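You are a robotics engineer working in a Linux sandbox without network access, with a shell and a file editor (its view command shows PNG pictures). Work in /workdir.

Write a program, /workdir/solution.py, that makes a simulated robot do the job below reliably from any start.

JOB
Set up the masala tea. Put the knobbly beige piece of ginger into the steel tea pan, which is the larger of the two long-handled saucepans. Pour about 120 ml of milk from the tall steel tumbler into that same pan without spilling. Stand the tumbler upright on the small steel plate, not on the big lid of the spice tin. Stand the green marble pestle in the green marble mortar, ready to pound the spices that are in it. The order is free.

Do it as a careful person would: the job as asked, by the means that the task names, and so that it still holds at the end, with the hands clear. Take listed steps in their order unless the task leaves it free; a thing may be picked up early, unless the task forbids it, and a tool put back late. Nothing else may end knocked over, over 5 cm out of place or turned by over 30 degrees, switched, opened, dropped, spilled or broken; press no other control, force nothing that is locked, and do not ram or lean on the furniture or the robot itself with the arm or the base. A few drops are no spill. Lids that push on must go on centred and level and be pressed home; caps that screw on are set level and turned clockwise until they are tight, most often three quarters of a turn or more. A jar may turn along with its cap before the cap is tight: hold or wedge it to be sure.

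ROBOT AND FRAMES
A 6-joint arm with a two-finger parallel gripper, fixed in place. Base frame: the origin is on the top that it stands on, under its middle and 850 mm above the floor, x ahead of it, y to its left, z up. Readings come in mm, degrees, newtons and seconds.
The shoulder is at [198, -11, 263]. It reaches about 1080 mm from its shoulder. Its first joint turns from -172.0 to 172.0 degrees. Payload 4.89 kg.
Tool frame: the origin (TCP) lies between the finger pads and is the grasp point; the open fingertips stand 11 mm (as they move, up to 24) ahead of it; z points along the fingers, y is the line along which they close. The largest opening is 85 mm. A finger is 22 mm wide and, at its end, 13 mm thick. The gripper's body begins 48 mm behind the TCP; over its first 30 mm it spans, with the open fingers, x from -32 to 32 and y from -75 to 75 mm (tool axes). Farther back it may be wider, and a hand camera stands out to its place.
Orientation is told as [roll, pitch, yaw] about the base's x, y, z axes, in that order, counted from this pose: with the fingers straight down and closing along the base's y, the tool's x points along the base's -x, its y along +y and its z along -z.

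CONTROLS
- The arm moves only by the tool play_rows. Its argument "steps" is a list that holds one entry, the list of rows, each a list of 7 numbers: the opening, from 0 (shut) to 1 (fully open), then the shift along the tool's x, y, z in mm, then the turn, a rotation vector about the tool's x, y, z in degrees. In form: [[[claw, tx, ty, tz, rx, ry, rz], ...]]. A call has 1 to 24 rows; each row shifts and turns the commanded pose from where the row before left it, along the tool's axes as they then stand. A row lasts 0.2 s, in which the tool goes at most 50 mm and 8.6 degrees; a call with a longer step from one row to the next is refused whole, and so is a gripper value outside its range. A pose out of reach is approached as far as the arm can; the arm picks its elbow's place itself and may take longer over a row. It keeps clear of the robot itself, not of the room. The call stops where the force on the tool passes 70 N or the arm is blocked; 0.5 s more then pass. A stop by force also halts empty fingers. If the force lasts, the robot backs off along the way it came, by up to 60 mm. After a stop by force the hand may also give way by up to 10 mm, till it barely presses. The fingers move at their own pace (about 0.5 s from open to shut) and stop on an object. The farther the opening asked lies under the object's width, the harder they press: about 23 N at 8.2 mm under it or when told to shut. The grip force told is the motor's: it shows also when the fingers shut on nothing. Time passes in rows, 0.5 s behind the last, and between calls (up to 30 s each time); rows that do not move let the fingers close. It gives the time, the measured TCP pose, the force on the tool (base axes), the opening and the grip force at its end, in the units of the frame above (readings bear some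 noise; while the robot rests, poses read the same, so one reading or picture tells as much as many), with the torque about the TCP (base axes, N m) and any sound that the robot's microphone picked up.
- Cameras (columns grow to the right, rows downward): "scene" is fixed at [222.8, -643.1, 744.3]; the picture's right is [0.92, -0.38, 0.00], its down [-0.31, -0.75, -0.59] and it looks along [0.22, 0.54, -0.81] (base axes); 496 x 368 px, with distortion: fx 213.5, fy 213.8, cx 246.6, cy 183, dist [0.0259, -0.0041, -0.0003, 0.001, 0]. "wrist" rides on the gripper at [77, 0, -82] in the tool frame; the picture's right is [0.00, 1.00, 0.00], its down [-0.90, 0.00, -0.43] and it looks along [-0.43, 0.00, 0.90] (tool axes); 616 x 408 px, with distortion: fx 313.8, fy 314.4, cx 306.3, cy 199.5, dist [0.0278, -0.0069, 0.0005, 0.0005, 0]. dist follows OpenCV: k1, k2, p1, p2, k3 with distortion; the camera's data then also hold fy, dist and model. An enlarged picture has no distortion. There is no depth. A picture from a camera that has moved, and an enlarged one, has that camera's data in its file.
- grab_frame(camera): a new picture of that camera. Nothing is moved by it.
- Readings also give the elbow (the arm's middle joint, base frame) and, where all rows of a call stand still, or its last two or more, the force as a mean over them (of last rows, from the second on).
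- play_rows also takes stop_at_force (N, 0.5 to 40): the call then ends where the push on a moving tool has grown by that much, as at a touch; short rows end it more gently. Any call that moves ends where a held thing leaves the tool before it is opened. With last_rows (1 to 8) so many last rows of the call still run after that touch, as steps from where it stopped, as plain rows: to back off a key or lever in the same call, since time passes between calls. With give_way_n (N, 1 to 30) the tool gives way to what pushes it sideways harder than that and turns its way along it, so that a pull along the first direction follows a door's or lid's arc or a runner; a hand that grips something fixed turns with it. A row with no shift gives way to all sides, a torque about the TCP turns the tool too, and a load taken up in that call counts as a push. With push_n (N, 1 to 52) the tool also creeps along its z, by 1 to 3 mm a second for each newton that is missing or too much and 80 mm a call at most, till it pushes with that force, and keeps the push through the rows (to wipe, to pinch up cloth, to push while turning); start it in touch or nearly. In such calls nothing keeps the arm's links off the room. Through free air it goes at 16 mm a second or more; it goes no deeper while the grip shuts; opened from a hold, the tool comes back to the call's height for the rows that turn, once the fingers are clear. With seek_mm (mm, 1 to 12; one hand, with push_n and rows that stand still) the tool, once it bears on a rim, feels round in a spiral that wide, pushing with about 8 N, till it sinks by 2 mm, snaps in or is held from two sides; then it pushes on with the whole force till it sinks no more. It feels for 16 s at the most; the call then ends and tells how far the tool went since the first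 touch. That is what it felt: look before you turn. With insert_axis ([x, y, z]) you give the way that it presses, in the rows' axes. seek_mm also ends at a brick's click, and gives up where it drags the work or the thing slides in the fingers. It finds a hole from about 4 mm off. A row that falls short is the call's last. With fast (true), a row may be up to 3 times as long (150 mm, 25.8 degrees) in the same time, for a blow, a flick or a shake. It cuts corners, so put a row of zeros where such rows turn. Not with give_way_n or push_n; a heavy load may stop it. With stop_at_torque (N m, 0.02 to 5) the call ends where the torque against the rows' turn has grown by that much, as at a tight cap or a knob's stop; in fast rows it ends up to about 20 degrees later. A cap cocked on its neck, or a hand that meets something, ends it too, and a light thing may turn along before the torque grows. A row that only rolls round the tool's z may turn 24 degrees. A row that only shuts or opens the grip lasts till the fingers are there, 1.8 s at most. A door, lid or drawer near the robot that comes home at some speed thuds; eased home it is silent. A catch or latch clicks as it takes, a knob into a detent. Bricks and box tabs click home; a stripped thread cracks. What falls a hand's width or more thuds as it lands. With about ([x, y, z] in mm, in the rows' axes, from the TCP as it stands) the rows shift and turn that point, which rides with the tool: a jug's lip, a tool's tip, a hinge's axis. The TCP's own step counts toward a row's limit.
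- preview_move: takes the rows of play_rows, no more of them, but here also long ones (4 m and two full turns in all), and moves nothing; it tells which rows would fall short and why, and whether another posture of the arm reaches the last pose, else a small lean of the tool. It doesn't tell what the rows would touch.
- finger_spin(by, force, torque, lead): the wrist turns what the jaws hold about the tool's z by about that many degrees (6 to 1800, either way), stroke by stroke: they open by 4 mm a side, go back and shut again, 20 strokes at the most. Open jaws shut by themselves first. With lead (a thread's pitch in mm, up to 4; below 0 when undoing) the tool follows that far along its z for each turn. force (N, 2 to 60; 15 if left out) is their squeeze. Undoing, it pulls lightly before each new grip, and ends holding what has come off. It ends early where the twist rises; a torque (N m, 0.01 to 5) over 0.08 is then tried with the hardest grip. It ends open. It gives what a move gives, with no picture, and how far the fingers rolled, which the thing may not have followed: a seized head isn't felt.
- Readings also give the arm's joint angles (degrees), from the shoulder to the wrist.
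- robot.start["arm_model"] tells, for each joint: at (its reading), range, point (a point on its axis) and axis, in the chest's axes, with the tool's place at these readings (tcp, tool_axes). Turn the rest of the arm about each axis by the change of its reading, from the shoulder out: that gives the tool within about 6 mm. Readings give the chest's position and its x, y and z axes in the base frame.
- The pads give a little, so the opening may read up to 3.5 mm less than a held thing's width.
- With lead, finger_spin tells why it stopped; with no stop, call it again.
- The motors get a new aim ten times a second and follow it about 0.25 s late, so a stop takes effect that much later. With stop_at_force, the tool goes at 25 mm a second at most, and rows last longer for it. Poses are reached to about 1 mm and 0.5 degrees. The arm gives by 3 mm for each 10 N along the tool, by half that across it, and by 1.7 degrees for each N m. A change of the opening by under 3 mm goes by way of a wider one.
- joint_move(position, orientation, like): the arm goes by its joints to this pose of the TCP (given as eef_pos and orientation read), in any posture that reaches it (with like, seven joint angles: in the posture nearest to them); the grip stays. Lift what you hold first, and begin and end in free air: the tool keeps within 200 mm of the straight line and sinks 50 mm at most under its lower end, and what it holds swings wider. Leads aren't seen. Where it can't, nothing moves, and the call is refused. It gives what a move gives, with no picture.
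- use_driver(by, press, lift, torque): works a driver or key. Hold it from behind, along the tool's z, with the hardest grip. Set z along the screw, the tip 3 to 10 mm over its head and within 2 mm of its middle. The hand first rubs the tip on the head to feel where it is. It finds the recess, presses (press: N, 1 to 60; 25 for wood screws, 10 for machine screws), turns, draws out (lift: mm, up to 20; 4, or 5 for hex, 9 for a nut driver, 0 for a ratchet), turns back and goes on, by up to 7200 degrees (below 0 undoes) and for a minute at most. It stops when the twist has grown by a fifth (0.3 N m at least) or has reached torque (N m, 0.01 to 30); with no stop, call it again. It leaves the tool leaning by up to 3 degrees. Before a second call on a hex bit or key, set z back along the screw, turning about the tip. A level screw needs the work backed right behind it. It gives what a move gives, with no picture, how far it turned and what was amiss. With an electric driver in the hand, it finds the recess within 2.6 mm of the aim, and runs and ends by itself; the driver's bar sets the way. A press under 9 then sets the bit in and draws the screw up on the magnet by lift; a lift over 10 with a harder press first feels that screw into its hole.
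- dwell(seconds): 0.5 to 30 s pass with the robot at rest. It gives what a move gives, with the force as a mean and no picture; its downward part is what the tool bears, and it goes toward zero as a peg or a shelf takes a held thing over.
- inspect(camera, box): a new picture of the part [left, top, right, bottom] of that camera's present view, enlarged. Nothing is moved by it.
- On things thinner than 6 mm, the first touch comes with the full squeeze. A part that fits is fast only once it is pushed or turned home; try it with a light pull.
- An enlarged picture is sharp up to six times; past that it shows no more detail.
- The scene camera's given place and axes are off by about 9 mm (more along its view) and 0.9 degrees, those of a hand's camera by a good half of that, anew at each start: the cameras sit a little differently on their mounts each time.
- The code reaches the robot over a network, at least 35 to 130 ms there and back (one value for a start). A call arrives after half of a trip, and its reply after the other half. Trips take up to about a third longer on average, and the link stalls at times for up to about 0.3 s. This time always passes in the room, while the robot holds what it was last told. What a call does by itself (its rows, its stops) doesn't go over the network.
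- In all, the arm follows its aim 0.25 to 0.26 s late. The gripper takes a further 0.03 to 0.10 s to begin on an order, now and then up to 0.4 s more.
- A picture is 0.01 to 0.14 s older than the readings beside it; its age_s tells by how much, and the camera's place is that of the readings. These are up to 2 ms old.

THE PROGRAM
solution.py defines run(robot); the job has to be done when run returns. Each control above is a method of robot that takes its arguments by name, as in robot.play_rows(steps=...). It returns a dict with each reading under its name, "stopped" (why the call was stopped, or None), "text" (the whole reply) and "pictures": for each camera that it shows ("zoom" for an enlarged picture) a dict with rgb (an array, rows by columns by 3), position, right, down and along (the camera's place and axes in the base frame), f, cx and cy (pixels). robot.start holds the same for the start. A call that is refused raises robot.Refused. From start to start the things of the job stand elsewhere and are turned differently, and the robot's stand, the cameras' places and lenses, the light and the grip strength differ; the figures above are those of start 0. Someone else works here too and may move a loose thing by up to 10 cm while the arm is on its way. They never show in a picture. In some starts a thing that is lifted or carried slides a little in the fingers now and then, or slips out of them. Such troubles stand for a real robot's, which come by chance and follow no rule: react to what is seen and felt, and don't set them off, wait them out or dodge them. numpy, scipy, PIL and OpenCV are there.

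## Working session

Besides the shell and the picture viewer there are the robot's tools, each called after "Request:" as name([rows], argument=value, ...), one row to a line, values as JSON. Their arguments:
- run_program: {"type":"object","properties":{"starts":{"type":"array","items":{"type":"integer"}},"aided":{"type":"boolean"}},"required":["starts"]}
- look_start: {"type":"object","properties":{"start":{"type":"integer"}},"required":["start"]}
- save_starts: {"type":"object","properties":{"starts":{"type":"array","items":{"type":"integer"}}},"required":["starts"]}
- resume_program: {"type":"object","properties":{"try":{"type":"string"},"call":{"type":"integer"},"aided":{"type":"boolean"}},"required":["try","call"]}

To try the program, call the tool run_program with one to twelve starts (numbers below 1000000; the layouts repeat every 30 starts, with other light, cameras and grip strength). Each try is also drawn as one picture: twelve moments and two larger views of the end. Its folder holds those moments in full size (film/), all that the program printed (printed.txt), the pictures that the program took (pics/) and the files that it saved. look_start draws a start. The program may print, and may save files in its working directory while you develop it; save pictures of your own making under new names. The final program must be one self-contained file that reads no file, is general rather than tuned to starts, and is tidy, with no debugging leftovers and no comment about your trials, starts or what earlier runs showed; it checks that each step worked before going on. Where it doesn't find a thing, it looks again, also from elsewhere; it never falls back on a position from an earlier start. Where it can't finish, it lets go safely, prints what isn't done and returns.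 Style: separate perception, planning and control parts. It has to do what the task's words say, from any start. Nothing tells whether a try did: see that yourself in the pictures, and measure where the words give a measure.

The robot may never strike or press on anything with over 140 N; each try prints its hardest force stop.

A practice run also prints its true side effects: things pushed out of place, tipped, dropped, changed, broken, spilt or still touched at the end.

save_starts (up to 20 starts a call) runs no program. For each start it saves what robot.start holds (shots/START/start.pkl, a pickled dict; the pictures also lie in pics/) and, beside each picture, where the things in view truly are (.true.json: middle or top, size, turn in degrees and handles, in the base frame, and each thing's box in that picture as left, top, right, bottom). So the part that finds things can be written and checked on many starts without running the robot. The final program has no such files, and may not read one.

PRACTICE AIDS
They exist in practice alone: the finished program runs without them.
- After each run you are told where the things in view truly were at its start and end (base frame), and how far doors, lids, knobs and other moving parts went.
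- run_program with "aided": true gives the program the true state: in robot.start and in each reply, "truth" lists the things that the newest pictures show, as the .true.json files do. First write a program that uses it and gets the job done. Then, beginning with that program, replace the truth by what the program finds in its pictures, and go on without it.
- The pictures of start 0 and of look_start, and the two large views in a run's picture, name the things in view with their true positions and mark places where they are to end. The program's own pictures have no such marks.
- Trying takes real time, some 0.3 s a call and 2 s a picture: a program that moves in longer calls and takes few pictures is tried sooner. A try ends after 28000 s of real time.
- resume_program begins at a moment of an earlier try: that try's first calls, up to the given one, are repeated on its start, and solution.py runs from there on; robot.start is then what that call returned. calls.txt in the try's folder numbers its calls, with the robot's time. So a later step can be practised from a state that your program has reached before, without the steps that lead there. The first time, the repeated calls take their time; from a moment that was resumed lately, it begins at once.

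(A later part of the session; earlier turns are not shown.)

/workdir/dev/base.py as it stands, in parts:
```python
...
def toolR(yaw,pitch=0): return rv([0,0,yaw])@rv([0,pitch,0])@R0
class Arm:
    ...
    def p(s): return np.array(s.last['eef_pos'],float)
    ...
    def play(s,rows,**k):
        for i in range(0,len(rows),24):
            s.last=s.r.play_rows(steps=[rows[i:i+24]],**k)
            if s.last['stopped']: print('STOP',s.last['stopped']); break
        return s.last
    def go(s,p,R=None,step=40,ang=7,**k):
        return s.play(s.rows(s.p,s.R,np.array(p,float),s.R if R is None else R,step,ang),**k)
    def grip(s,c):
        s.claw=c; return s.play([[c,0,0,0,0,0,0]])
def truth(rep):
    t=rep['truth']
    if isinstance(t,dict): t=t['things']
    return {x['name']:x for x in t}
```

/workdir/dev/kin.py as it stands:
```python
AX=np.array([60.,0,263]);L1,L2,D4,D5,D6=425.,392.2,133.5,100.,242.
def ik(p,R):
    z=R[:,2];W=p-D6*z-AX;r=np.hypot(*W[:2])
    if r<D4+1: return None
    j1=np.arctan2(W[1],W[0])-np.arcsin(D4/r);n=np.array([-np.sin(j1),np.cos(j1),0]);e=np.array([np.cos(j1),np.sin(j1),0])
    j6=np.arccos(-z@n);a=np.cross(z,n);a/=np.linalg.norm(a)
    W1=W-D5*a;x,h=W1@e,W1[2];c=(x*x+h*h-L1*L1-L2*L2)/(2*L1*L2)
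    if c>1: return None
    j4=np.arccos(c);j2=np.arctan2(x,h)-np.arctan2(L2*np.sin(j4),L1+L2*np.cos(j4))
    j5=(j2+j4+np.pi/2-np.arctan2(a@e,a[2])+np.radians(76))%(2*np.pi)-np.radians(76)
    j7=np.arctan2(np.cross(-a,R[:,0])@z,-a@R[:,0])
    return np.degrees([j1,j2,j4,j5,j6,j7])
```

```bash
cd /workdir && cat > dev/e2.py <<'E'
def run(robot):
    a=Arm(robot)
    def shot(p,R):
        r=a.go(p,R); print(r['eef_pos'],r['joint angles'],ik(a.p,a.R).round(1)); robot.grab_frame(camera='wrist')
    shot([430,-150,300],toolR(-20,30))
    shot([560,-250,330],toolR(-90,-40))
    shot([560,-300,400],toolR(-90,-70))
    shot([600,-300,400],toolR(-120,-75))
    shot([450,-200,300],toolR(-90,-20))
    shot([450,-200,300],toolR(0,-10))
    shot([480,-150,330],toolR(45,-45))
E
cat dev/base.py dev/kin.py dev/e2.py > solution.py
cat > dev/mont.py <<'E'
import cv2,sys,numpy as np
def mont(files,cols=3,w=616,out='/workdir/pics/m.png'):
    ims=[cv2.imread(f) if isinstance(f,str) else f for f in files]
    h=int(w*ims[0].shape[0]/ims[0].shape[1])
    ims=[cv2.resize(i,(w,h),interpolation=cv2.INTER_AREA) for i in ims]
    while len(ims)%cols: ims.append(np.zeros_like(ims[0]))
    cv2.imwrite(out,np.vstack([np.hstack(ims[i:i+cols]) for i in range(0,len(ims),cols)]))
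if __name__=='__main__': mont(sys.argv[3:],int(sys.argv[1]),int(sys.argv[2]))
E
```

```text
(no output)
```

Request:
run_program(starts=[19])

```text
start 19: the program ran to its end; ended at 17 s after 14 calls; force stops 0; side effects: none; picture: runs/005_start19/film.png
truly, at the start (base frame, mm): ginger piece middle [538.0, -662.0, 7.0], turned -129.0 degrees; steel tea pan middle [772.0, -461.0, 176.0], turned 135.0 degrees; tall steel tumbler middle [244.0, -313.0, 53.0], turned 120.0 degrees; small steel plate middle [370.0, -183.0, 7.0], turned -1.0 degrees; marble pestle middle [562.0, -513.0, 15.0], turned -89.0 degrees; marble mortar middle [456.0, -420.0, 27.0], turned 85.0 degrees
truly, at the end (base frame, mm): ginger piece middle [538.0, -662.0, 7.0], turned -129.0 degrees; steel tea pan middle [772.0, -461.0, 176.0], turned 135.0 degrees; tall steel tumbler middle [244.0, -313.0, 53.0], turned 120.0 degrees; small steel plate middle [370.0, -183.0, 7.0], turned -1.0 degrees; marble pestle middle [562.0, -513.0, 15.0], turned -89.0 degrees; marble mortar middle [456.0, -420.0, 27.0], turned 85.0 degrees; cardamom cup middle [540.0, -68.0, 23.0], turned -45.0 degrees; cloves cup middle [604.0, -85.0, 23.0], turned -45.0 degrees; small steel cup middle [481.0, -276.0, 15.0], turned -45.0 degrees; cumin cup middle [523.0, -4.0, 23.0], turned -45.0 degrees; black pepper cup middle [587.0, -21.0, 23.0], turned -45.0 degrees; clove middle [615.0, -77.0, 10.0], turned 131.0 degrees; round spice tin middle [587.0, -21.0, 29.0], turned -45.0 degrees; fennel cup middle [651.0, -38.0, 23.0], turned -45.0 degrees; cinnamon cup middle [570.0, 43.0, 23.0], turned -45.0 degrees; cinnamon bark piece middle [575.0, 46.0, 10.0], turned 137.0 degrees
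[429.5, -151.1, 297.2] [-36.7, 6.1, 0.0, 103.3, 80.5, 98.2, -14.6] [-36.6   6.1 103.3  80.5  81.8 -14.5]
[560.9, -249.3, 332.4] [-25.8, 8.2, 0.0, 112.4, 140.5, 125.4, 58.3] [-25.8   8.2 112.4 140.5  54.7  58.2]
[560.0, -299.5, 402.1] [-23.6, 17.0, 0.0, 114.2, 179.0, 149.3, 37.9] [-23.6  17.  114.2 178.8  30.7  38.1]
[600.1, -299.5, 398.7] [-20.0, 27.3, 0.0, 81.5, 75.8, 162.3, 124.3] [-20.   27.2  81.5  75.9  17.7 124.2]
[447.9, -199.9, 300.7] [-36.1, -8.8, 0.0, 125.4, 128.6, 106.1, 51.9] [-36.   -8.9 125.5 128.6  73.9  51.9]
[452.2, -200.1, 298.7] [-49.1, -10.7, 0.0, 124.1, 120.1, 82.5, -48.5] [-49.1 -10.8 124.1 120.1  97.5 -48.4]
[480.2, -150.6, 329.5] [-61.6, -10.3, 0.0, 123.3, 97.0, 47.3, -112.9] [ -61.6  -10.3  123.3   97.1  132.8 -112.9]
```

```bash
cd /workdir && ls runs/005_start19/pics | tr '\n' ' '; python3 dev/mont.py 4 480 runs/005_start19/pics/*_wrist.png
```

```text
000_scene.json 000_scene.png 000_wrist.json 000_wrist.png 002_wrist.json 002_wrist.png 005_wrist.json 005_wrist.png 007_wrist.json 007_wrist.png 009_wrist.json 009_wrist.png 012_wrist.json 012_wrist.png 014_wrist.json 014_wrist.png 017_wrist.json 017_wrist.png 
```

View /workdir/pics/m.png

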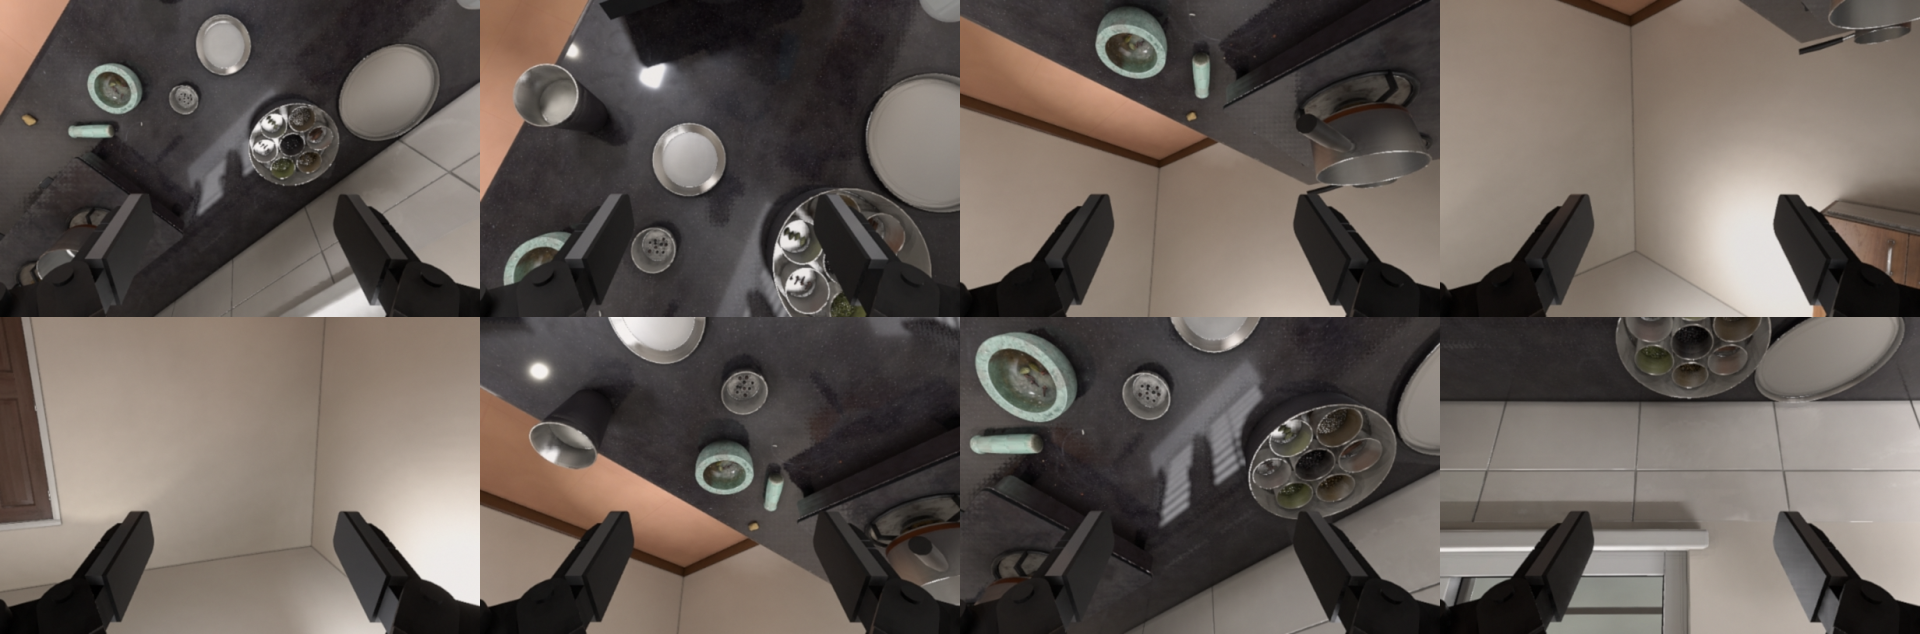

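```bash
cd /workdir && cat > dev/cam.py <<'E'
import numpy as np,cv2,json,pickle
class Cam:
    def __init__(s,d):
        s.p=np.array(d['position'],float);s.M=np.array([d['right'],d['down'],d['along']],float)
        s.K=np.array([[d['f'],0,d['cx']],[0,d.get('fy',d['f']),d['cy']],[0,0,1]]);s.D=np.array(d.get('dist',[0]*5),float);s.rgb=d.get('rgb')
    def proj(s,P):
        P=np.asarray(P,float);q=(P-s.p)@s.M.T;x,y=q[...,0]/q[...,2],q[...,1]/q[...,2];r2=x*x+y*y;k1,k2,p1,p2,_=s.D
        g=1+k1*r2+k2*r2*r2
        return np.stack([s.K[0,0]*(x*g+2*p1*x*y+p2*(r2+2*x*x))+s.K[0,2],s.K[1,1]*(y*g+p1*(r2+2*y*y)+2*p2*x*y)+s.K[1,2]],-1)
    def ray(s,uv):
        n=cv2.undistortPoints(np.array(uv,float).reshape(-1,1,2),s.K,s.D).reshape(-1,2)
        return np.c_[n,np.ones(len(n))]@s.M
    def at(s,uv,z):
        r=s.ray(uv);return s.p+r*((z-s.p[2])/r[:,2:])
def load(f):
    d=json.load(open(f+'.json'));d['rgb']=cv2.imread(f+'.png')[...,::-1].copy();return Cam(d)
def shot(i,c='scene'): return Cam(pickle.load(open(f'/workdir/shots/{i}/start.pkl','rb'))['pictures'][c])
def tri(obs):
    A=np.zeros((3,3));b=np.zeros(3)
    for c,uv in obs:
        r=c.ray(uv)[0];r/=np.linalg.norm(r);Q=np.eye(3)-np.outer(r,r);A+=Q;b+=Q@c.p
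    return np.linalg.solve(A,b)
E
python3 - <<'E'
import sys;sys.path.insert(0,'/workdir/dev')
from cam import *
c9,c11,c0,c3,c1,c7,c5,c2=[shot(i) for i in(9,11,0,3,1,7,5,2)]
print('corner',tri([(c9,(134,275)),(c11,(154,251)),(c3,(145,308)),(shot(0,'wrist'),(453,108))]))
print('corner2',tri([(c9,(16,359)),(c11,(61.5,333)),(c0,(104,232))]))
print('corner3',tri([(c9,(94,211)),(c2,(67,205)),(c7,(63,234)),(c5,(60,237))]))
print('post base',tri([(c9,(31.5,330)),(c11,(59,312)),(c0,(110,218))]))
def cf(P,a=45): a=np.radians(a);return np.array([P[0]*np.cos(a)-P[1]*np.sin(a),P[0]*np.sin(a)+P[1]*np.cos(a),P[2]]).round()
print('stove front-left',cf(tri([(c9,(289,246)),(c1,(279,229)),(c0,(345,240)),(c2,(293,230)),(c5,(281,248))])))
print('stove back-left',cf(tri([(c9,(280,187)),(c1,(245,178)),(c2,(279,177))])))
print('sill left',cf(tri([(c9,(188,110)),(c1,(127,131)),(c0,(283,73)),(c2,(186,105)),(c5,(171,125))])))
print('wall',cf(c9.at((250,161),0)[0]),cf(c2.at((250,159),0)[0]),'front',cf(c9.at((300,326),0)[0]),cf(c2.at((300,310),0)[0]))
c8=shot(8)
print('shelf corner',cf(tri([(c8,(95,13)),(c5,(94,19))])),cf(tri([(c8,(72,27)),(c5,(72,32))])),'bracket foot',cf(tri([(c8,(92,81)),(c5,(88,86)),(c2,(106,58)),(c3,(162,127))])))
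E
```

```text
corner [ 149.81355695 -230.06474129  114.32513197]
corner2 [ -93.2683411  -240.45426756  126.64085726]
corner3 [158.19472543 156.15015012 101.01162284]
post base [ -90.54327722 -159.51147913   75.59694766]
stove front-left [779.  46. 101.]
stove back-left [775. 323.  99.]
sill left [413. 492. 350.]
wall [635. 579.   0.] [695. 630.   0.] front [ 773. -172.    0.] [ 770. -129.    0.]
shelf corner [ 628. -323.  748.] [ 626. -315.  748.] bracket foot [129. 605. 479.]
```

```bash
cd /workdir && python3 - <<'E'
import sys;sys.path.insert(0,'/workdir/dev')
from cam import *
from mont import mont
def circ(c,x,y,z,r): t=np.linspace(0,6.283,60);return c.proj(np.c_[x+r*np.cos(t),y+r*np.sin(t),z+0*t])
def fit(c,pts,z):
    P=c.at(pts,z)[:,:2];A=np.c_[2*P,np.ones(len(P))];s=np.linalg.lstsq(A,(P**2).sum(1),rcond=None)[0];return s[:2].round(1),np.sqrt(s[2]+s[0]**2+s[1]**2).round(1)
d='runs/004_start0/pics/'
c=load(d+'009_zoom')
print('rim',fit(c,[(186,293),(408,291),(297,222),(297,359)],105))
for z in (0,3): print('foot',fit(c,[(241,95),(355,92),(298,66),(265,74),(335,74)],z))
for z in (55,60,65,70,75): print('milk',z,fit(c,[(226,247),(260,271),(300,278),(345,268),(373,244)],z))
c=load(d+'014_zoom');o=lambda L:[(x-616,y) for x,y in L]
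print('mortar inner',fit(c,o([(801,220),(1008,218),(905,131),(905,314)]),54),'outer',fit(c,o([(771,220),(1038,218),(905,341),(905,97)]),54))
c=load(d+'034_zoom');o=lambda L:[(x-1232,y-411) for x,y in L]
print('plate',fit(c,o([(1382,612),(1677,608),(1530,478),(1530,744)]),13),fit(c,o([(1421,606),(1640,604),(1530,506),(1530,706)]),2))
c=load(d+'019_zoom');o=lambda L:[(x-1232,y) for x,y in L]
P=c.at(o([(1432,98),(1521,61),(1470,185),(1555,150),(1505,255),(1582,222),(1534,306),(1602,283),(1534,320),(1613,298)]),15)
for a,b in zip(P[::2],P[1::2]): m=(a+b)/2;print('pestle s',((m[:2]-[458,-600])@[np.cos(np.radians(-24)),np.sin(np.radians(-24))]).round(1),'w',np.linalg.norm(a-b).round(1),m.round(1))
E
```

```text
rim (array([ 352., -358.]), np.float64(39.7))
foot (array([ 353.6, -359.6]), np.float64(30.3))
foot (array([ 352. , -357.9]), np.float64(29.9))
milk 55 (array([ 364. , -370.3]), np.float64(34.4))
milk 60 (array([ 360.2, -366.4]), np.float64(33.5))
milk 65 (array([ 356.4, -362.5]), np.float64(32.6))
milk 70 (array([ 352.7, -358.5]), np.float64(31.7))
milk 75 (array([ 348.9, -354.6]), np.float64(30.7))
mortar inner (array([ 399.4, -489.8]), np.float64(37.9)) outer (array([ 400.2, -490.6]), np.float64(49.6))
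plate (array([ 321.7, -159.4]), np.float64(57.7)) (array([ 322.2, -159.7]), np.float64(44.8))
pestle s -48.7 w 30.3 [ 411.8 -583.8   15. ]
pestle s -17.7 w 30.7 [ 439.9 -597.1   15. ]
pestle s 10.6 w 29.5 [ 465.8 -608.6   15. ]
pestle s 35.1 w 26.2 [ 488.2 -618.5   15. ]
pestle s 41.7 w 30.1 [ 494.1 -621.5   15. ]
```

```bash
cd /workdir && cat > dev/e3.py <<'E'
def run(robot):
    a=Arm(robot); T=truth(robot.start)
    def show(tag,r=None):
        r=r or a.last
        print(tag,'t',r['t'],r['eef_pos'],r['orientation'],'w',r['width'],'g',r['gripper_force'],'F',r.get('mean force',r['wrist_force']),'T',r['ft_torque'],r['joint angles'],[l for l in r['text'].split('\n') if ':' not in l or l.split(':')[0] not in('t','eef_pos','orientation','wrist_force','mean force','ft_torque','width','gripper_force','joint angles','elbow','chest position','chest axes',"joints allow a turn about the tool's z of")])
    def pic(tag):
        r=robot.grab_frame(camera='wrist'); t=truth(r)
        print('  ',tag,[{k:v for k,v in t[n].items() if k not in('name','box','size')} for n in('tall steel tumbler',)])
    def weigh(s=20):
        a.last=robot.dwell(seconds=s); show('weigh')
    c=np.array(T['tall steel tumbler']['centre'],float); c[2]=0
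    al=70;psi=50;R=toolR(psi+180,al);h=np.array([np.cos(np.radians(psi)),np.sin(np.radians(psi)),0])
    g=c+[0,0,70]-5*h
    a.go([330,-380,330],toolR(-130,20));show('a')
    a.go(g-80*h+[0,0,100],R);show('b')
    a.go(g-80*h,R);pic('pre');weigh()
    a.go(g,R,step=15);a.go(g,R);show('at');pic('at')
    a.grip(0);show('grip');pic('grip')
    a.go(a.p+[0,0,30],step=8);weigh();pic('lift')
    a.go(a.p+[0,0,220],step=20)
    pan=np.array([827,-516,229.]);psi=5;h=np.array([np.cos(np.radians(psi)),np.sin(np.radians(psi)),0])
    def pose(th):
        lipz=max(12,45/np.tan(np.radians(th+5))+12) if th>35 else 66+ (35-th)*1.6
        lip=pan-35*h+[0,0,lipz]
        t=np.radians(th);up=np.sin(t)*h+[0,0,np.cos(t)];fw=np.cos(t)*h-[0,0,np.sin(t)]
        return lip-35*up-44*fw,toolR(psi+180,al-th)
    p,R=pose(0);a.go(p,R,step=18,ang=3);show('over');weigh();pic('over')
    cur=0
    for th in (30,40,44,48,52,56,60,64,68):
        rows=[]
        ths=np.linspace(cur,th,int((th-cur)/(3 if th<=30 else .7))+1)
        for t0,t1 in zip(ths,ths[1:]): rows+=a.rows(*pose(t0),*pose(t1))
        a.play(rows);cur=th;pic(th);robot.dwell(seconds=3);weigh(15)
    robot.inspect(camera='scene',box=[350,130,490,260])
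    rows=[];ths=np.linspace(cur,0,24)
    for t0,t1 in zip(ths,ths[1:]): rows+=a.rows(*pose(t0),*pose(t1))
    a.play(rows);weigh(30);pic('back')
E
cat dev/base.py dev/kin.py dev/e3.py > solution.py
```

```text
(no output)
```

Request:
run_program(starts=[0], aided=true)

```text
start 0: the program ran to its end; ended at 309 s after 57 calls; force stops 0; side effects: milk tumbler is still touched; picture: runs/006_start0/film.png
truly, at the start (base frame, mm): ginger piece middle [544.0, -735.0, 7.0], turned 23.0 degrees; steel tea pan middle [772.0, -461.0, 176.0], turned 135.0 degrees; tall steel tumbler middle [355.0, -354.0, 53.0], turned -27.0 degrees; small steel plate middle [325.0, -156.0, 7.0], turned -30.0 degrees; marble pestle middle [458.0, -600.0, 15.0], turned -24.0 degrees; marble mortar middle [403.0, -486.0, 27.0], turned -45.0 degrees
truly, at the end (base frame, mm): ginger piece middle [544.0, -735.0, 7.0], turned 23.0 degrees; steel tea pan middle [772.0, -461.0, 176.0], turned 135.0 degrees; tall steel tumbler middle [756.0, -521.0, 299.0], turned -72.0 degrees; small steel plate middle [325.0, -156.0, 7.0], turned -30.0 degrees; marble pestle middle [458.0, -600.0, 15.0], turned -24.0 degrees; marble mortar middle [403.0, -486.0, 27.0], turned -45.0 degrees; left pan support middle [830.0, -515.0, 103.0], turned -47.0 degrees; left burner knob middle [692.0, -628.0, 56.0], turned to 0.0 degrees (shut 0.0, open 165.0); gas stove middle [921.0, -626.0, 56.0], turned -47.0 degrees; right pan support middle [1015.0, -711.0, 103.0], turned -47.0 degrees; right burner knob middle [877.0, -825.0, 56.0], turned to 0.0 degrees (shut 0.0, open 165.0)
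truly, parts that move: left burner knob turns from 0 (shut) to 165 (open) degrees: 0 at the start, 0 to 0 on the way, 0 at the end; right burner knob turns from 0 (shut) to 165 (open) degrees: 0 at the start, 0 to 0 on the way, 0 at the end
95.1] [0.3, 40.3, -174.4] w 71.1 g 22.1 F [0.02, -0.07, -2.86] T [-0.02, -0.03, 0.01] [-56.1, 40.9, 0.0, 70.4, 133.6, 55.4, 125.4] []
   40 [{'centre': [730.0, -523.0, 270.0], 'yaw': -75.0, 'tilt': 40, 'foot_top_z': [200.0, 341.0]}]
weigh t 127.8 [737.1, -522.5, 287.9] [-0.1, 30.1, -174.6] w 71.1 g 22.7 F [0.02, 0.0, -2.77] T [-0.01, -0.04, 0.0] [-53.8, 42.5, 0.0, 63.4, 122.3, 64.4, 124.5] []
   44 [{'centre': [729.0, -524.0, 268.0], 'yaw': -75.0, 'tilt': 44, 'foot_top_z': [198.0, 338.0]}]
weigh t 148.5 [737.7, -522.6, 285.5] [0.2, 26.1, -174.5] w 71.1 g 22.7 F [0.02, 0.0, -2.84] T [-0.01, -0.03, 0.01] [-52.8, 43.4, 0.0, 60.5, 118.5, 68.1, 124.5] []
   48 [{'centre': [729.0, -523.0, 268.0], 'yaw': -76.0, 'tilt': 47, 'foot_top_z': [198.0, 338.0]}]
weigh t 169.3 [738.0, -522.5, 284.8] [0.5, 22.1, -174.4] w 71.1 g 22.4 F [-0.03, -0.01, -2.74] T [0.02, -0.03, -0.01] [-51.8, 44.5, 0.0, 57.2, 114.4, 71.8, 124.7] []
   52 [{'centre': [728.0, -523.0, 268.0], 'yaw': -76.0, 'tilt': 51, 'foot_top_z': [198.0, 337.0]}]
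weigh t 190.1 [738.5, -522.0, 283.7] [0.4, 18.0, -174.5] w 71.1 g 22.5 F [0.03, -0.03, -2.71] T [-0.01, -0.04, 0.0] [-50.8, 45.9, 0.0, 53.3, 109.8, 75.3, 125.1] []
   56 [{'centre': [728.0, -524.0, 268.0], 'yaw': -77.0, 'tilt': 55, 'foot_top_z': [199.0, 336.0]}]
weigh t 210.8 [739.7, -522.7, 282.7] [0.5, 14.2, -174.4] w 71.1 g 22.6 F [0.07, -0.01, -2.48] T [-0.01, -0.04, -0.01] [-49.8, 47.7, 0.0, 49.1, 105.4, 78.6, 125.5] []
   60 [{'centre': [728.0, -523.0, 268.0], 'yaw': -78.0, 'tilt': 58, 'foot_top_z': [201.0, 335.0]}]
weigh t 231.8 [740.5, -522.1, 283.1] [0.4, 10.2, -174.6] w 71.1 g 22.0 F [-0.04, 0.05, -2.31] T [0.01, -0.06, 0.02] [-48.8, 49.7, 0.0, 44.3, 100.3, 81.9, 126.3] []
   64 [{'centre': [729.0, -524.0, 269.0], 'yaw': -79.0, 'tilt': 62, 'foot_top_z': [203.0, 335.0]}]
weigh t 252.6 [742.5, -522.6, 283.0] [0.2, 6.0, -174.6] w 71.1 g 22.2 F [-0.02, -0.04, -1.91] T [-0.02, -0.08, 0.01] [-47.7, 52.7, 0.0, 37.8, 94.3, 85.3, 127.0] []
   68 [{'centre': [730.0, -523.0, 270.0], 'yaw': -80.0, 'tilt': 66, 'foot_top_z': [206.0, 334.0]}]
weigh t 273.3 [744.3, -521.9, 283.2] [0.4, 2.2, -174.6] w 71.1 g 21.9 F [0.02, -0.07, -1.73] T [0.03, -0.07, -0.01] [-46.7, 55.6, 0.0, 31.7, 88.9, 88.5, 127.9] []
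weigh t 309.1 [748.7, -521.2, 316.5] [0.7, 70.0, -174.2] w 70.8 g 21.9 F [0.04, 0.0, -1.74] T [0.05, -0.02, 0.0] [-60.4, 47.4, 0.0, 77.8, 174.1, 31.4, 143.0] []
   back [{'centre': [756.0, -521.0, 299.0], 'yaw': -72.0, 'tilt': 2, 'foot_top_z': [245.0, 353.0]}]
```

```bash
cd /workdir && head -14 runs/006_start0/printed.txt | cut -c1-220; ls runs/006_start0/pics/*.png | xargs -n1 basename | tr '\n' ' '; python3 dev/mont.py 4 480 $(ls runs/006_start0/pics/*.png | tail -n +3)
```

```text
a t 4.4 [330.2, -379.8, 329.5] [-0.2, 19.9, -130.1] w 85.1 g 0.0 F [0.2, -0.2, -0.2] T [0.0, -0.01, -0.01] [-79.6, 0.2, 0.0, 105.8, 92.9, 74.9, 48.7] []
b t 6.7 [299.8, -419.5, 169.5] [0.8, 69.9, -129.6] w 85.1 g 0.1 F [0.3, 0.0, -0.5] T [-0.01, 0.02, -0.02] [-94.1, 36.3, 0.0, 95.7, 66.4, 56.2, 13.9] []
   pre [{'centre': [355.0, -354.0, 53.0], 'yaw': -27.0, 'tilt': 0, 'foot_top_z': [0.0, 105.0]}]
weigh t 28.5 [300.7, -418.4, 71.5] [-0.9, 70.0, -130.5] w 85.1 g 0.0 F [0.0, 0.07, 0.05] T [0.03, -0.01, 0.04] [-93.7, 46.3, 0.0, 96.3, 76.7, 56.6, 14.2] []
at t 31.0 [351.5, -357.7, 69.6] [0.5, 70.2, -129.5] w 85.1 g 0.0 F [-0.1, -0.4, -0.1] T [-0.01, 0.0, -0.02] [-88.8, 42.5, 0.0, 106.1, 84.2, 51.6, 16.3] []
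   at [{'centre': [355.0, -354.0, 53.0], 'yaw': -27.0, 'tilt': 0, 'foot_top_z': [0.0, 105.0]}]
grip t 32.6 [351.9, -358.0, 70.6] [-0.5, 70.1, -130.5] w 71.1 g 22.9 F [-0.04, 0.26, 0.5] T [0.02, -0.02, 0.02] [-88.8, 42.4, 0.0, 106.0, 84.1, 51.7, 16.8] []
   grip [{'centre': [356.0, -354.0, 53.0], 'yaw': -27.0, 'tilt': 0, 'foot_top_z': [0.0, 105.0]}]
weigh t 54.6 [351.9, -358.0, 99.9] [-0.6, 70.1, -130.6] w 71.1 g 22.7 F [0.03, 0.04, -2.84] T [-0.02, -0.01, -0.02] [-88.8, 38.9, 0.0, 106.1, 80.8, 51.7, 16.9] []
   lift [{'centre': [356.0, -354.0, 82.0], 'yaw': -27.0, 'tilt': 0, 'foot_top_z': [29.0, 135.0]}]
over t 62.8 [748.7, -522.3, 316.8] [0.4, 70.0, -174.3] w 71.1 g 23.1 F [-0.1, -0.9, -3.9] T [-0.01, 0.04, -0.01] [-60.4, 47.5, 0.0, 77.6, 173.6, 31.1, 142.7] []
weigh t 83.3 [748.4, -522.5, 316.5] [0.4, 70.0, -174.3] w 71.1 g 22.9 F [-0.02, 0.01, -2.87] T [-0.01, -0.05, -0.02] [-60.5, 47.5, 0.0, 77.6, 173.5, 31.0, 142.6] []
   over [{'centre': [754.0, -522.0, 299.0], 'yaw': -72.0, 'tilt': 0, 'foot_top_z': [246.0, 351.0]}]
   30 [{'centre': [734.0, -523.0, 277.0], 'yaw': -73.0, 'tilt': 30, 'foot_top_z': [208.0, 345.0]}]
000_scene.png 000_wrist.png 005_wrist.png 010_wrist.png 012_wrist.png 017_wrist.png 023_wrist.png 025_wrist.png 031_wrist.png 037_wrist.png 042_wrist.png 047_wrist.png 052_wrist.png 057_wrist.png 062_wrist.png 067_wrist.png 071_zoom.png 075_wrist.png 
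```

View /workdir/pics/m.png

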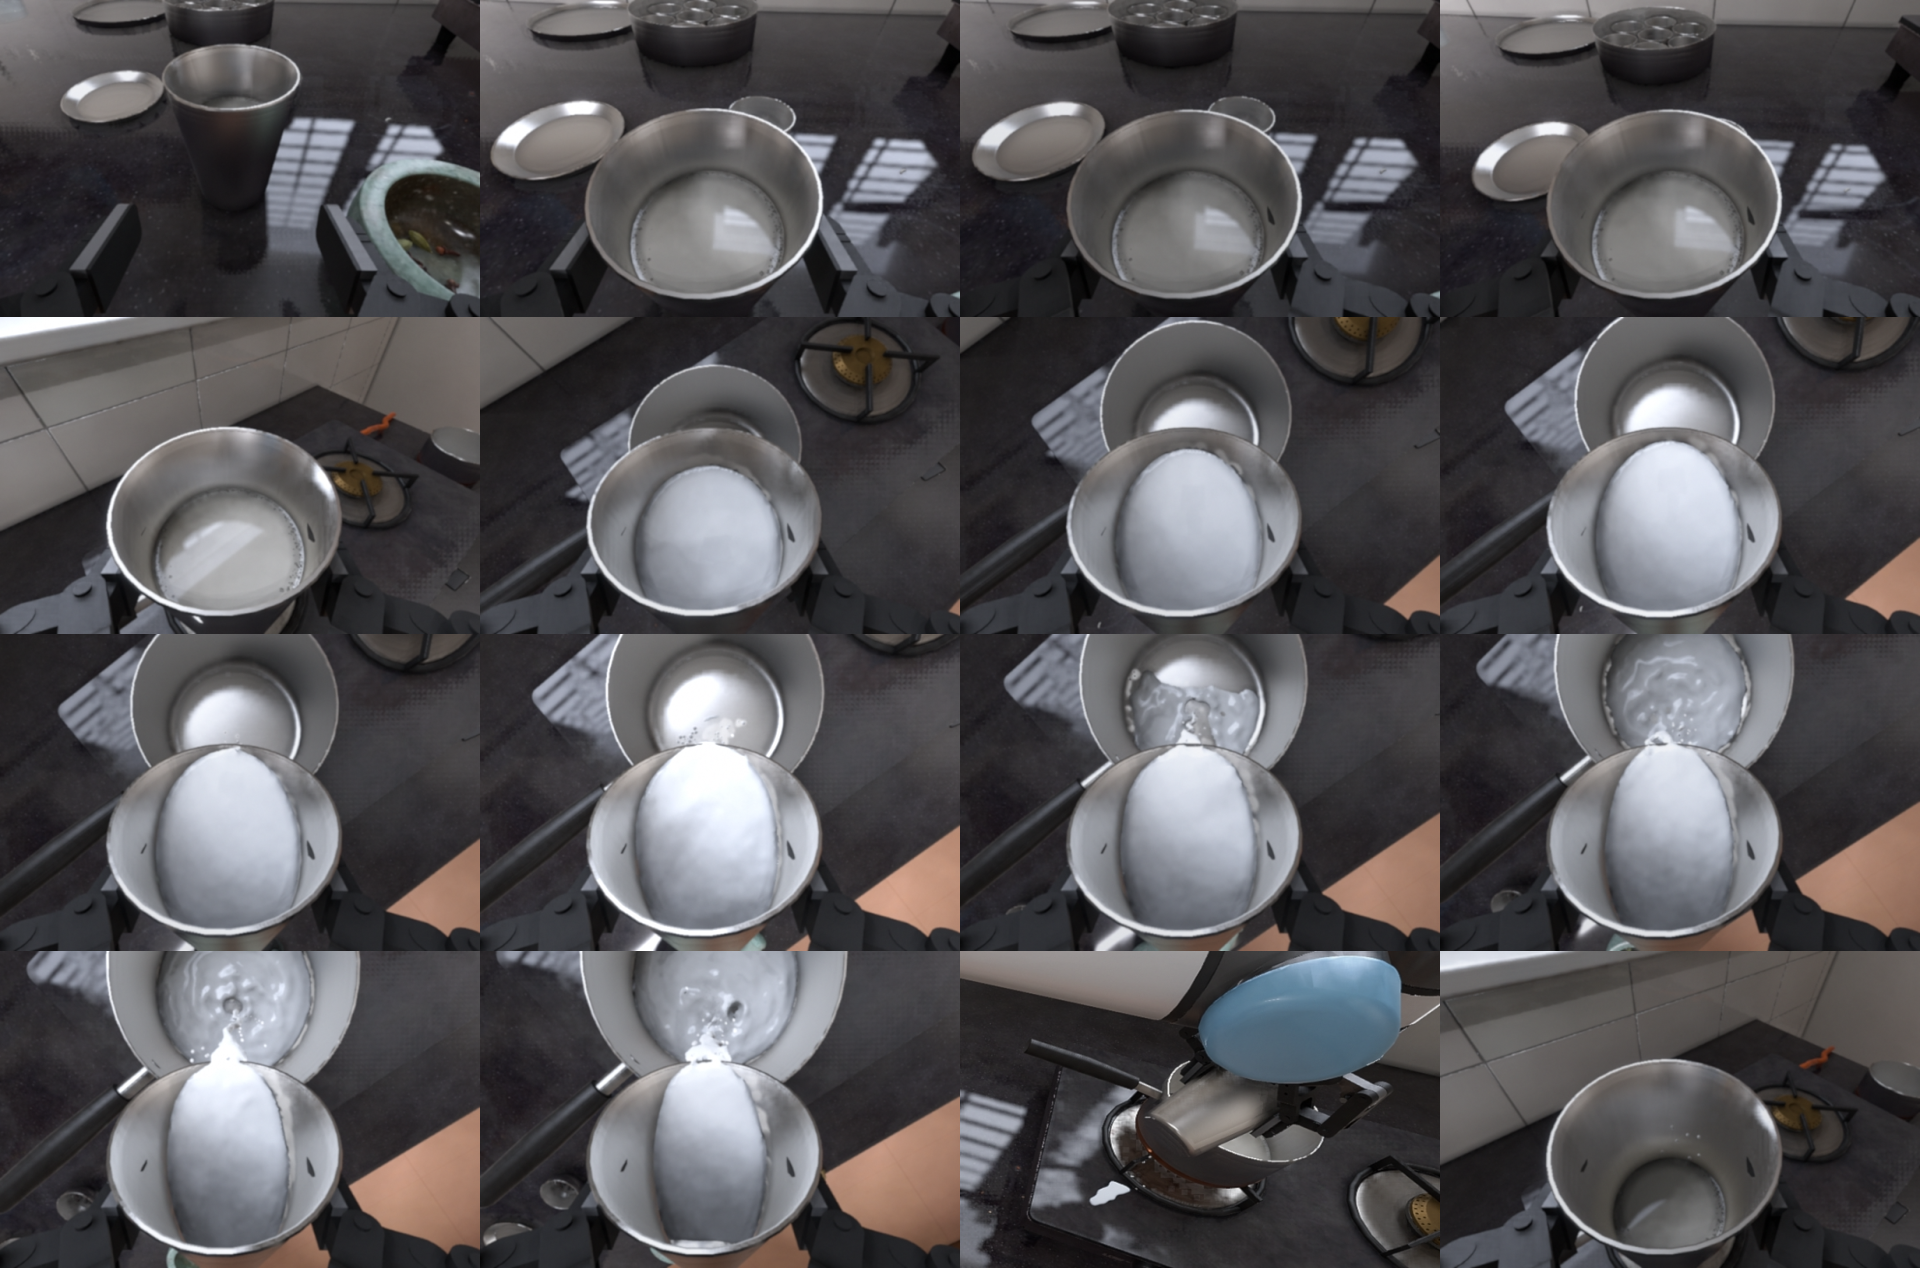

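```bash
cd /workdir && python3 - <<'E'
import sys;sys.path.insert(0,'/workdir/dev')
from cam import *
from mont import mont
d='runs/006_start0/'
c=load(d+'pics/071_zoom');print(c.rgb.shape)
h,w=c.rgb.shape[:2]
print(c.at([((1092-960)/480*w,(1200-951)/317*h),((1128-960)/480*w,(1186-951)/317*h)],100))
import glob
f=sorted(glob.glob(d+'film/*.png'));print(f)
ims=[cv2.imread(x)[150:260,340:470] for x in f]
mont(ims,6,260)
a=cv2.imread('pics/m.png');b=cv2.imread(d+'pics/071_zoom.png');b=cv2.resize(b,(int(b.shape[1]*a.shape[0]/b.shape[0]),a.shape[0]));cv2.imwrite('pics/m.png',np.hstack([b,a]))
E
```

```text
(369, 496, 3)
[[ 683.70665561 -535.32669813  100.        ]
 [ 736.22247535 -535.71470235  100.        ]]
['runs/006_start0/film/00_0s.png', 'runs/006_start0/film/01_29s.png', 'runs/006_start0/film/02_34s.png', 'runs/006_start0/film/03_63s.png', 'runs/006_start0/film/04_90s.png', 'runs/006_start0/film/05_112s.png', 'runs/006_start0/film/06_128s.png', 'runs/006_start0/film/07_169s.png', 'runs/006_start0/film/08_211s.png', 'runs/006_start0/film/09_253s.png', 'runs/006_start0/film/10_273s.png', 'runs/006_start0/film/11_309s.png']
```

View /workdir/pics/m.png

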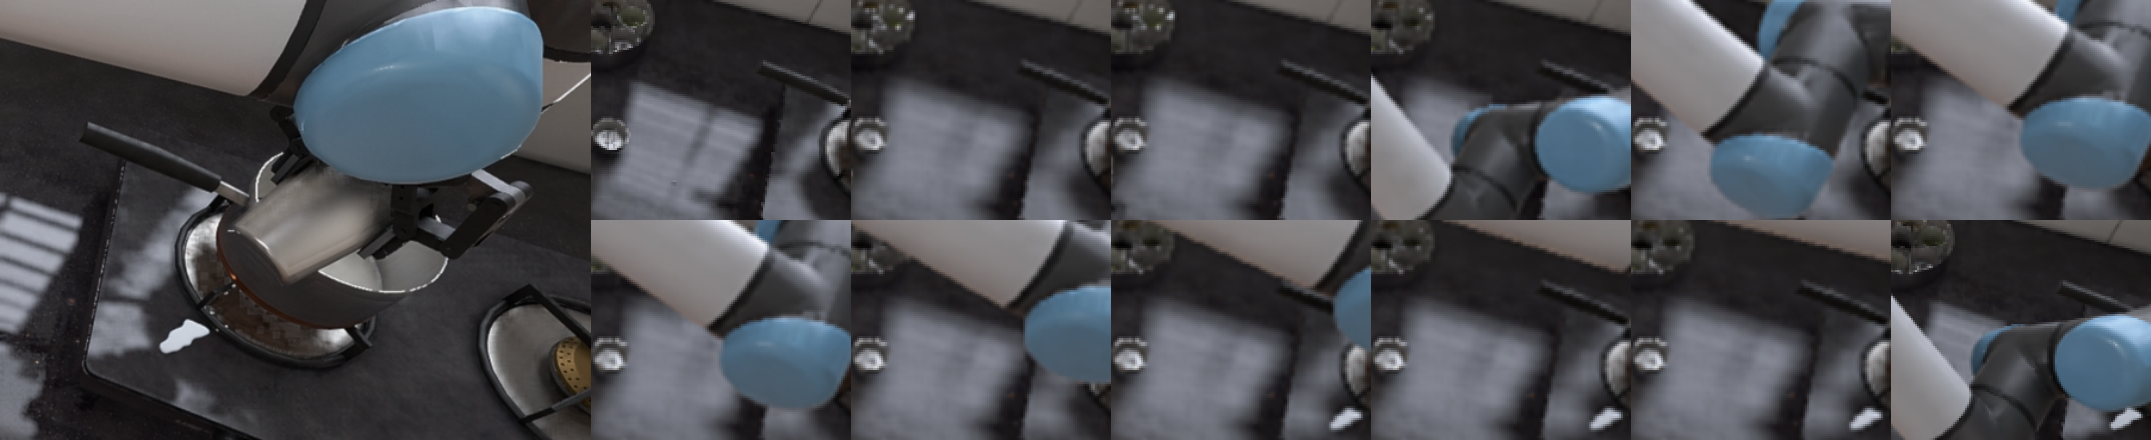

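```bash
cd /workdir && sed -n 20,26p runs/006_start0/calls.txt | cut -c1-150; python3 - <<'E'
import sys;sys.path.insert(0,'/workdir/dev')
from cam import *
d='runs/006_start0/pics/'
s=616/480
print(load(d+'052_wrist').at([((1197-960)*s,(712-634)*s)],140),load(d+'062_wrist').at([(232*s,(1003-951)*s)],145),load(d+'067_wrist').at([((735-480)*s,(1008-951)*s)],148))
def cap(th,rb=29.2,rt=37.8,H=103.):
    z=np.linspace(0,H,400);r=rb+(rt-rb)*z/H;x0=np.clip((rt-(H-z)/np.tan(np.radians(th)))/r,-1,1)
    return np.trapezoid(r*r*(np.arccos(x0)-x0*np.sqrt(1-x0*x0)),z)/1000
print([(t,round(cap(t))) for t in range(40,80,3)])
E
cat > dev/e4.py <<'E'
def run(robot):
    a=Arm(robot); a.claw=0
    def weigh(s=20):
        a.last=robot.dwell(seconds=s); print('weigh',a.last['t'],a.last['mean force'])
    al=70
    pan=np.array([829,-516,229.]);psi=5;h=np.array([np.cos(np.radians(psi)),np.sin(np.radians(psi)),0])
    def pose(th):
        t=np.radians(th);up=np.sin(t)*h+[0,0,np.cos(t)];fw=np.cos(t)*h-[0,0,np.sin(t)]
        lip=pan+LIP*h+[0,0,105*np.cos(t+.086)+10]
        return lip-35*up-44*fw,toolR(psi+180,al-th)
    def sweep(ths):
        rows=[]
        for t0,t1 in zip(ths,ths[1:]): rows+=a.rows(*pose(t0),*pose(t1),ang=8.5)
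        return rows
    a.go(*pose(0),step=10,ang=3)
    a.play(sweep(np.linspace(0,40,15)));robot.dwell(seconds=2);weigh(30)
    a.play(sweep(list(np.arange(40,68.1,RATE))+[68]*HOLD+[61,54,47,40]));robot.grab_frame(camera='wrist')
    robot.dwell(seconds=2);weigh(30)
    a.play(sweep(np.linspace(40,0,15)))
    robot.inspect(camera='scene',box=[350,130,490,260])
    a.go(a.p-150*h+[0,0,30],toolR(psi+180,30),step=10,ang=2.5);robot.grab_frame(camera='wrist')
    robot.inspect(camera='scene',box=[350,130,490,260])
E
(cat dev/base.py dev/kin.py; echo "LIP=-35;RATE=2;HOLD=5"; cat dev/e4.py) > solution.py
```

```text
20 89.6 s dwell
21 105.2 s dwell
22 108.6 s play_rows
23 108.6 s grab_frame
24 112.2 s dwell
25 127.8 s dwell
26 129.3 s play_rows
[[ 819.62744835 -514.0876987   140.        ]] [[ 821.98249886 -509.23026891  145.        ]] [[ 812.76933374 -528.94340818  148.        ]]
[(40, 237), (43, 224), (46, 210), (49, 195), (52, 179), (55, 161), (58, 140), (61, 119), (64, 99), (67, 79), (70, 61), (73, 44), (76, 29), (79, 16)]
```

Request:
resume_program(try="006_start0", call=17)

```text
start 0: the program ran to its end; ended at 167 s after 13 calls; force stops 0; side effects: milk tumbler tipped; milk tumbler is still touched; picture: runs/007_start0/film.png
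truly, at the start (base frame, mm): ginger piece middle [544.0, -735.0, 7.0], turned 23.0 degrees; steel tea pan middle [772.0, -461.0, 176.0], turned 135.0 degrees; tall steel tumbler middle [355.0, -354.0, 53.0], turned -27.0 degrees; small steel plate middle [325.0, -156.0, 7.0], turned -30.0 degrees; marble pestle middle [458.0, -600.0, 15.0], turned -24.0 degrees; marble mortar middle [403.0, -486.0, 27.0], turned -45.0 degrees
truly, at the end (base frame, mm): ginger piece middle [544.0, -735.0, 7.0], turned 23.0 degrees; steel tea pan middle [772.0, -461.0, 176.0], turned 135.0 degrees; tall steel tumbler middle [595.0, -536.0, 321.0], turned -75.0 degrees; small steel plate middle [325.0, -156.0, 7.0], turned -30.0 degrees; marble pestle middle [458.0, -600.0, 15.0], turned -24.0 degrees; marble mortar middle [403.0, -486.0, 27.0], turned -45.0 degrees; left burner knob middle [692.0, -628.0, 56.0], turned to 0.0 degrees (shut 0.0, open 165.0); left pan support middle [830.0, -515.0, 103.0], turned -47.0 degrees; cardamom pod middle [395.0, -472.0, 20.0], turned 158.0 degrees; clove middle [393.0, -480.0, 19.0], turned 113.0 degrees; clove middle [390.0, -489.0, 19.0], turned 88.0 degrees; gas stove middle [921.0, -626.0, 56.0], turned -47.0 degrees; small steel cup middle [481.0, -276.0, 15.0], turned -45.0 degrees
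truly, parts that move: left burner knob turns from 0 (shut) to 165 (open) degrees: 0 at the start, 0 to 0 on the way, 0 at the end; right burner knob turns from 0 (shut) to 165 (open) degrees: 0 at the start, 0 to 0 on the way, 0 at the end
weigh 120.7 [0.01, -0.02, -2.88]
weigh 159.2 [0.03, 0.01, -1.84]
```

```bash
cd /workdir && sed -n 14,19p runs/006_start0/calls.txt; d=$(ls -d runs/007*); python3 dev/mont.py 4 480 $(ls $d/pics/*.png | tail -n 4)
```

```text
14 57.4 s play_rows
15 62.8 s play_rows
16 83.3 s dwell
17 83.4 s grab_frame
18 86.0 s play_rows
19 86.0 s grab_frame
```

View /workdir/pics/m.png

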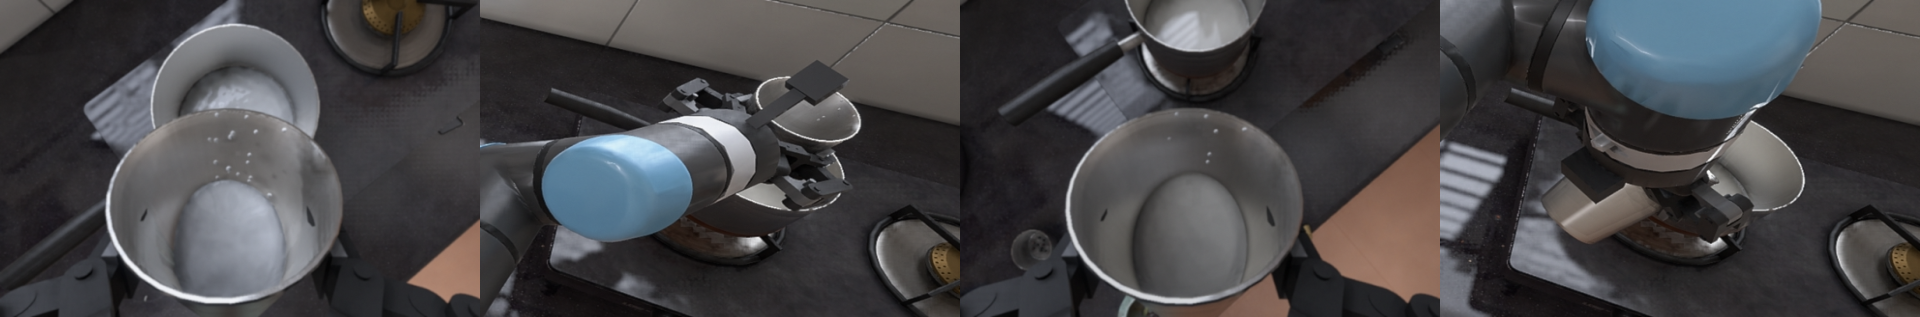

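```bash
cd /workdir && cat > dev/e5.py <<'E'
def run(robot):
    a=Arm(robot); T=truth(robot.start)
    def show(tag,r=None):
        r=r or a.last
        print(tag,'t',r['t'],r['eef_pos'],r['orientation'],'w',r['width'],'F',r.get('mean force',r['wrist_force']),r['stopped'])
    def pic(tag,n):
        r=robot.grab_frame(camera='wrist'); t=truth(r)
        print('  ',tag,{k:v for k,v in t[n].items() if k not in('name','box','size')})
    H=lambda d:np.array([np.cos(np.radians(d)),np.sin(np.radians(d)),0])
    G='ginger piece';P='marble pestle'
    c=np.array(T[G]['centre'],float);R=toolR(T[G]['yaw'],0);a.claw=.55
    a.go([400,-500,300]);a.go(c+[0,0,100],R);a.go([c[0],c[1],35],R);pic('g',G)
    a.go([c[0],c[1],24.5],R,step=5);show('down');a.grip(0);show('grip');a.go(a.p+[0,0,60],step=15);show('lift');pic('g',G)
    pan=np.array([829,-516,229.]);R=toolR(0+180,22)
    a.go([600,-600,280],toolR(-20,0));R=toolR(-20,-22)
    a.go(pan+[0,0,50],R);show('over');pic('over',G)
    a.go(pan+[5,0,-45],R,step=10,stop_at_force=6);show('in');pic('in',G);robot.inspect(camera='scene',box=[350,130,490,260])
    a.grip(.45);print(a.last['text']);a.go(pan+[0,0,50],R,step=15);pic('out',G)
    c=np.array(T[P]['centre'],float);d=H(T[P]['yaw']);psi=T[P]['yaw']+180;be=30
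    R=toolR(psi+180,be);g=c+22*d;g[2]=2.5+22.5*np.cos(np.radians(be))+11*np.sin(np.radians(be))
    a.claw=.6;a.go([560,-520,300],toolR(-20,0));a.go(g-100*R[:,2],R);pic('p',P);a.go(g,R,step=12);show('down');a.grip(0);show('grip');pic('p',P)
    a.go(a.p+[0,0,130],step=12);show('lift');pic('p',P)
    m=np.array(T['marble mortar']['centre'],float)
    R=toolR(45,-(90-be));a.go([a.p[0],a.p[1],190],toolR(10,0),ang=5);a.go([m[0],m[1],170],R,ang=5);show('up');pic('p',P)
    t=truth(robot.grab_frame(camera='scene'))[P];off=np.array(t['centre'])-a.p;print(off)
    a.go([m[0]-off[0],m[1]-off[1],120],R,step=10);pic('p',P)
    a.go(a.p-[0,0,45],step=3,stop_at_force=5);show('touch');pic('p',P)
    a.play([[c,0,0,0,0,0,0] for c in np.linspace(.3,.6,8)]);a.claw=.6;show('open');pic('p',P)
    a.go(a.p-70*R[:,2],step=10);robot.dwell(seconds=5);pic('p',P)
    robot.inspect(camera='scene',box=[250,220,330,300])
E
cat dev/base.py dev/kin.py dev/e5.py > solution.py
```

```text
(no output)
```

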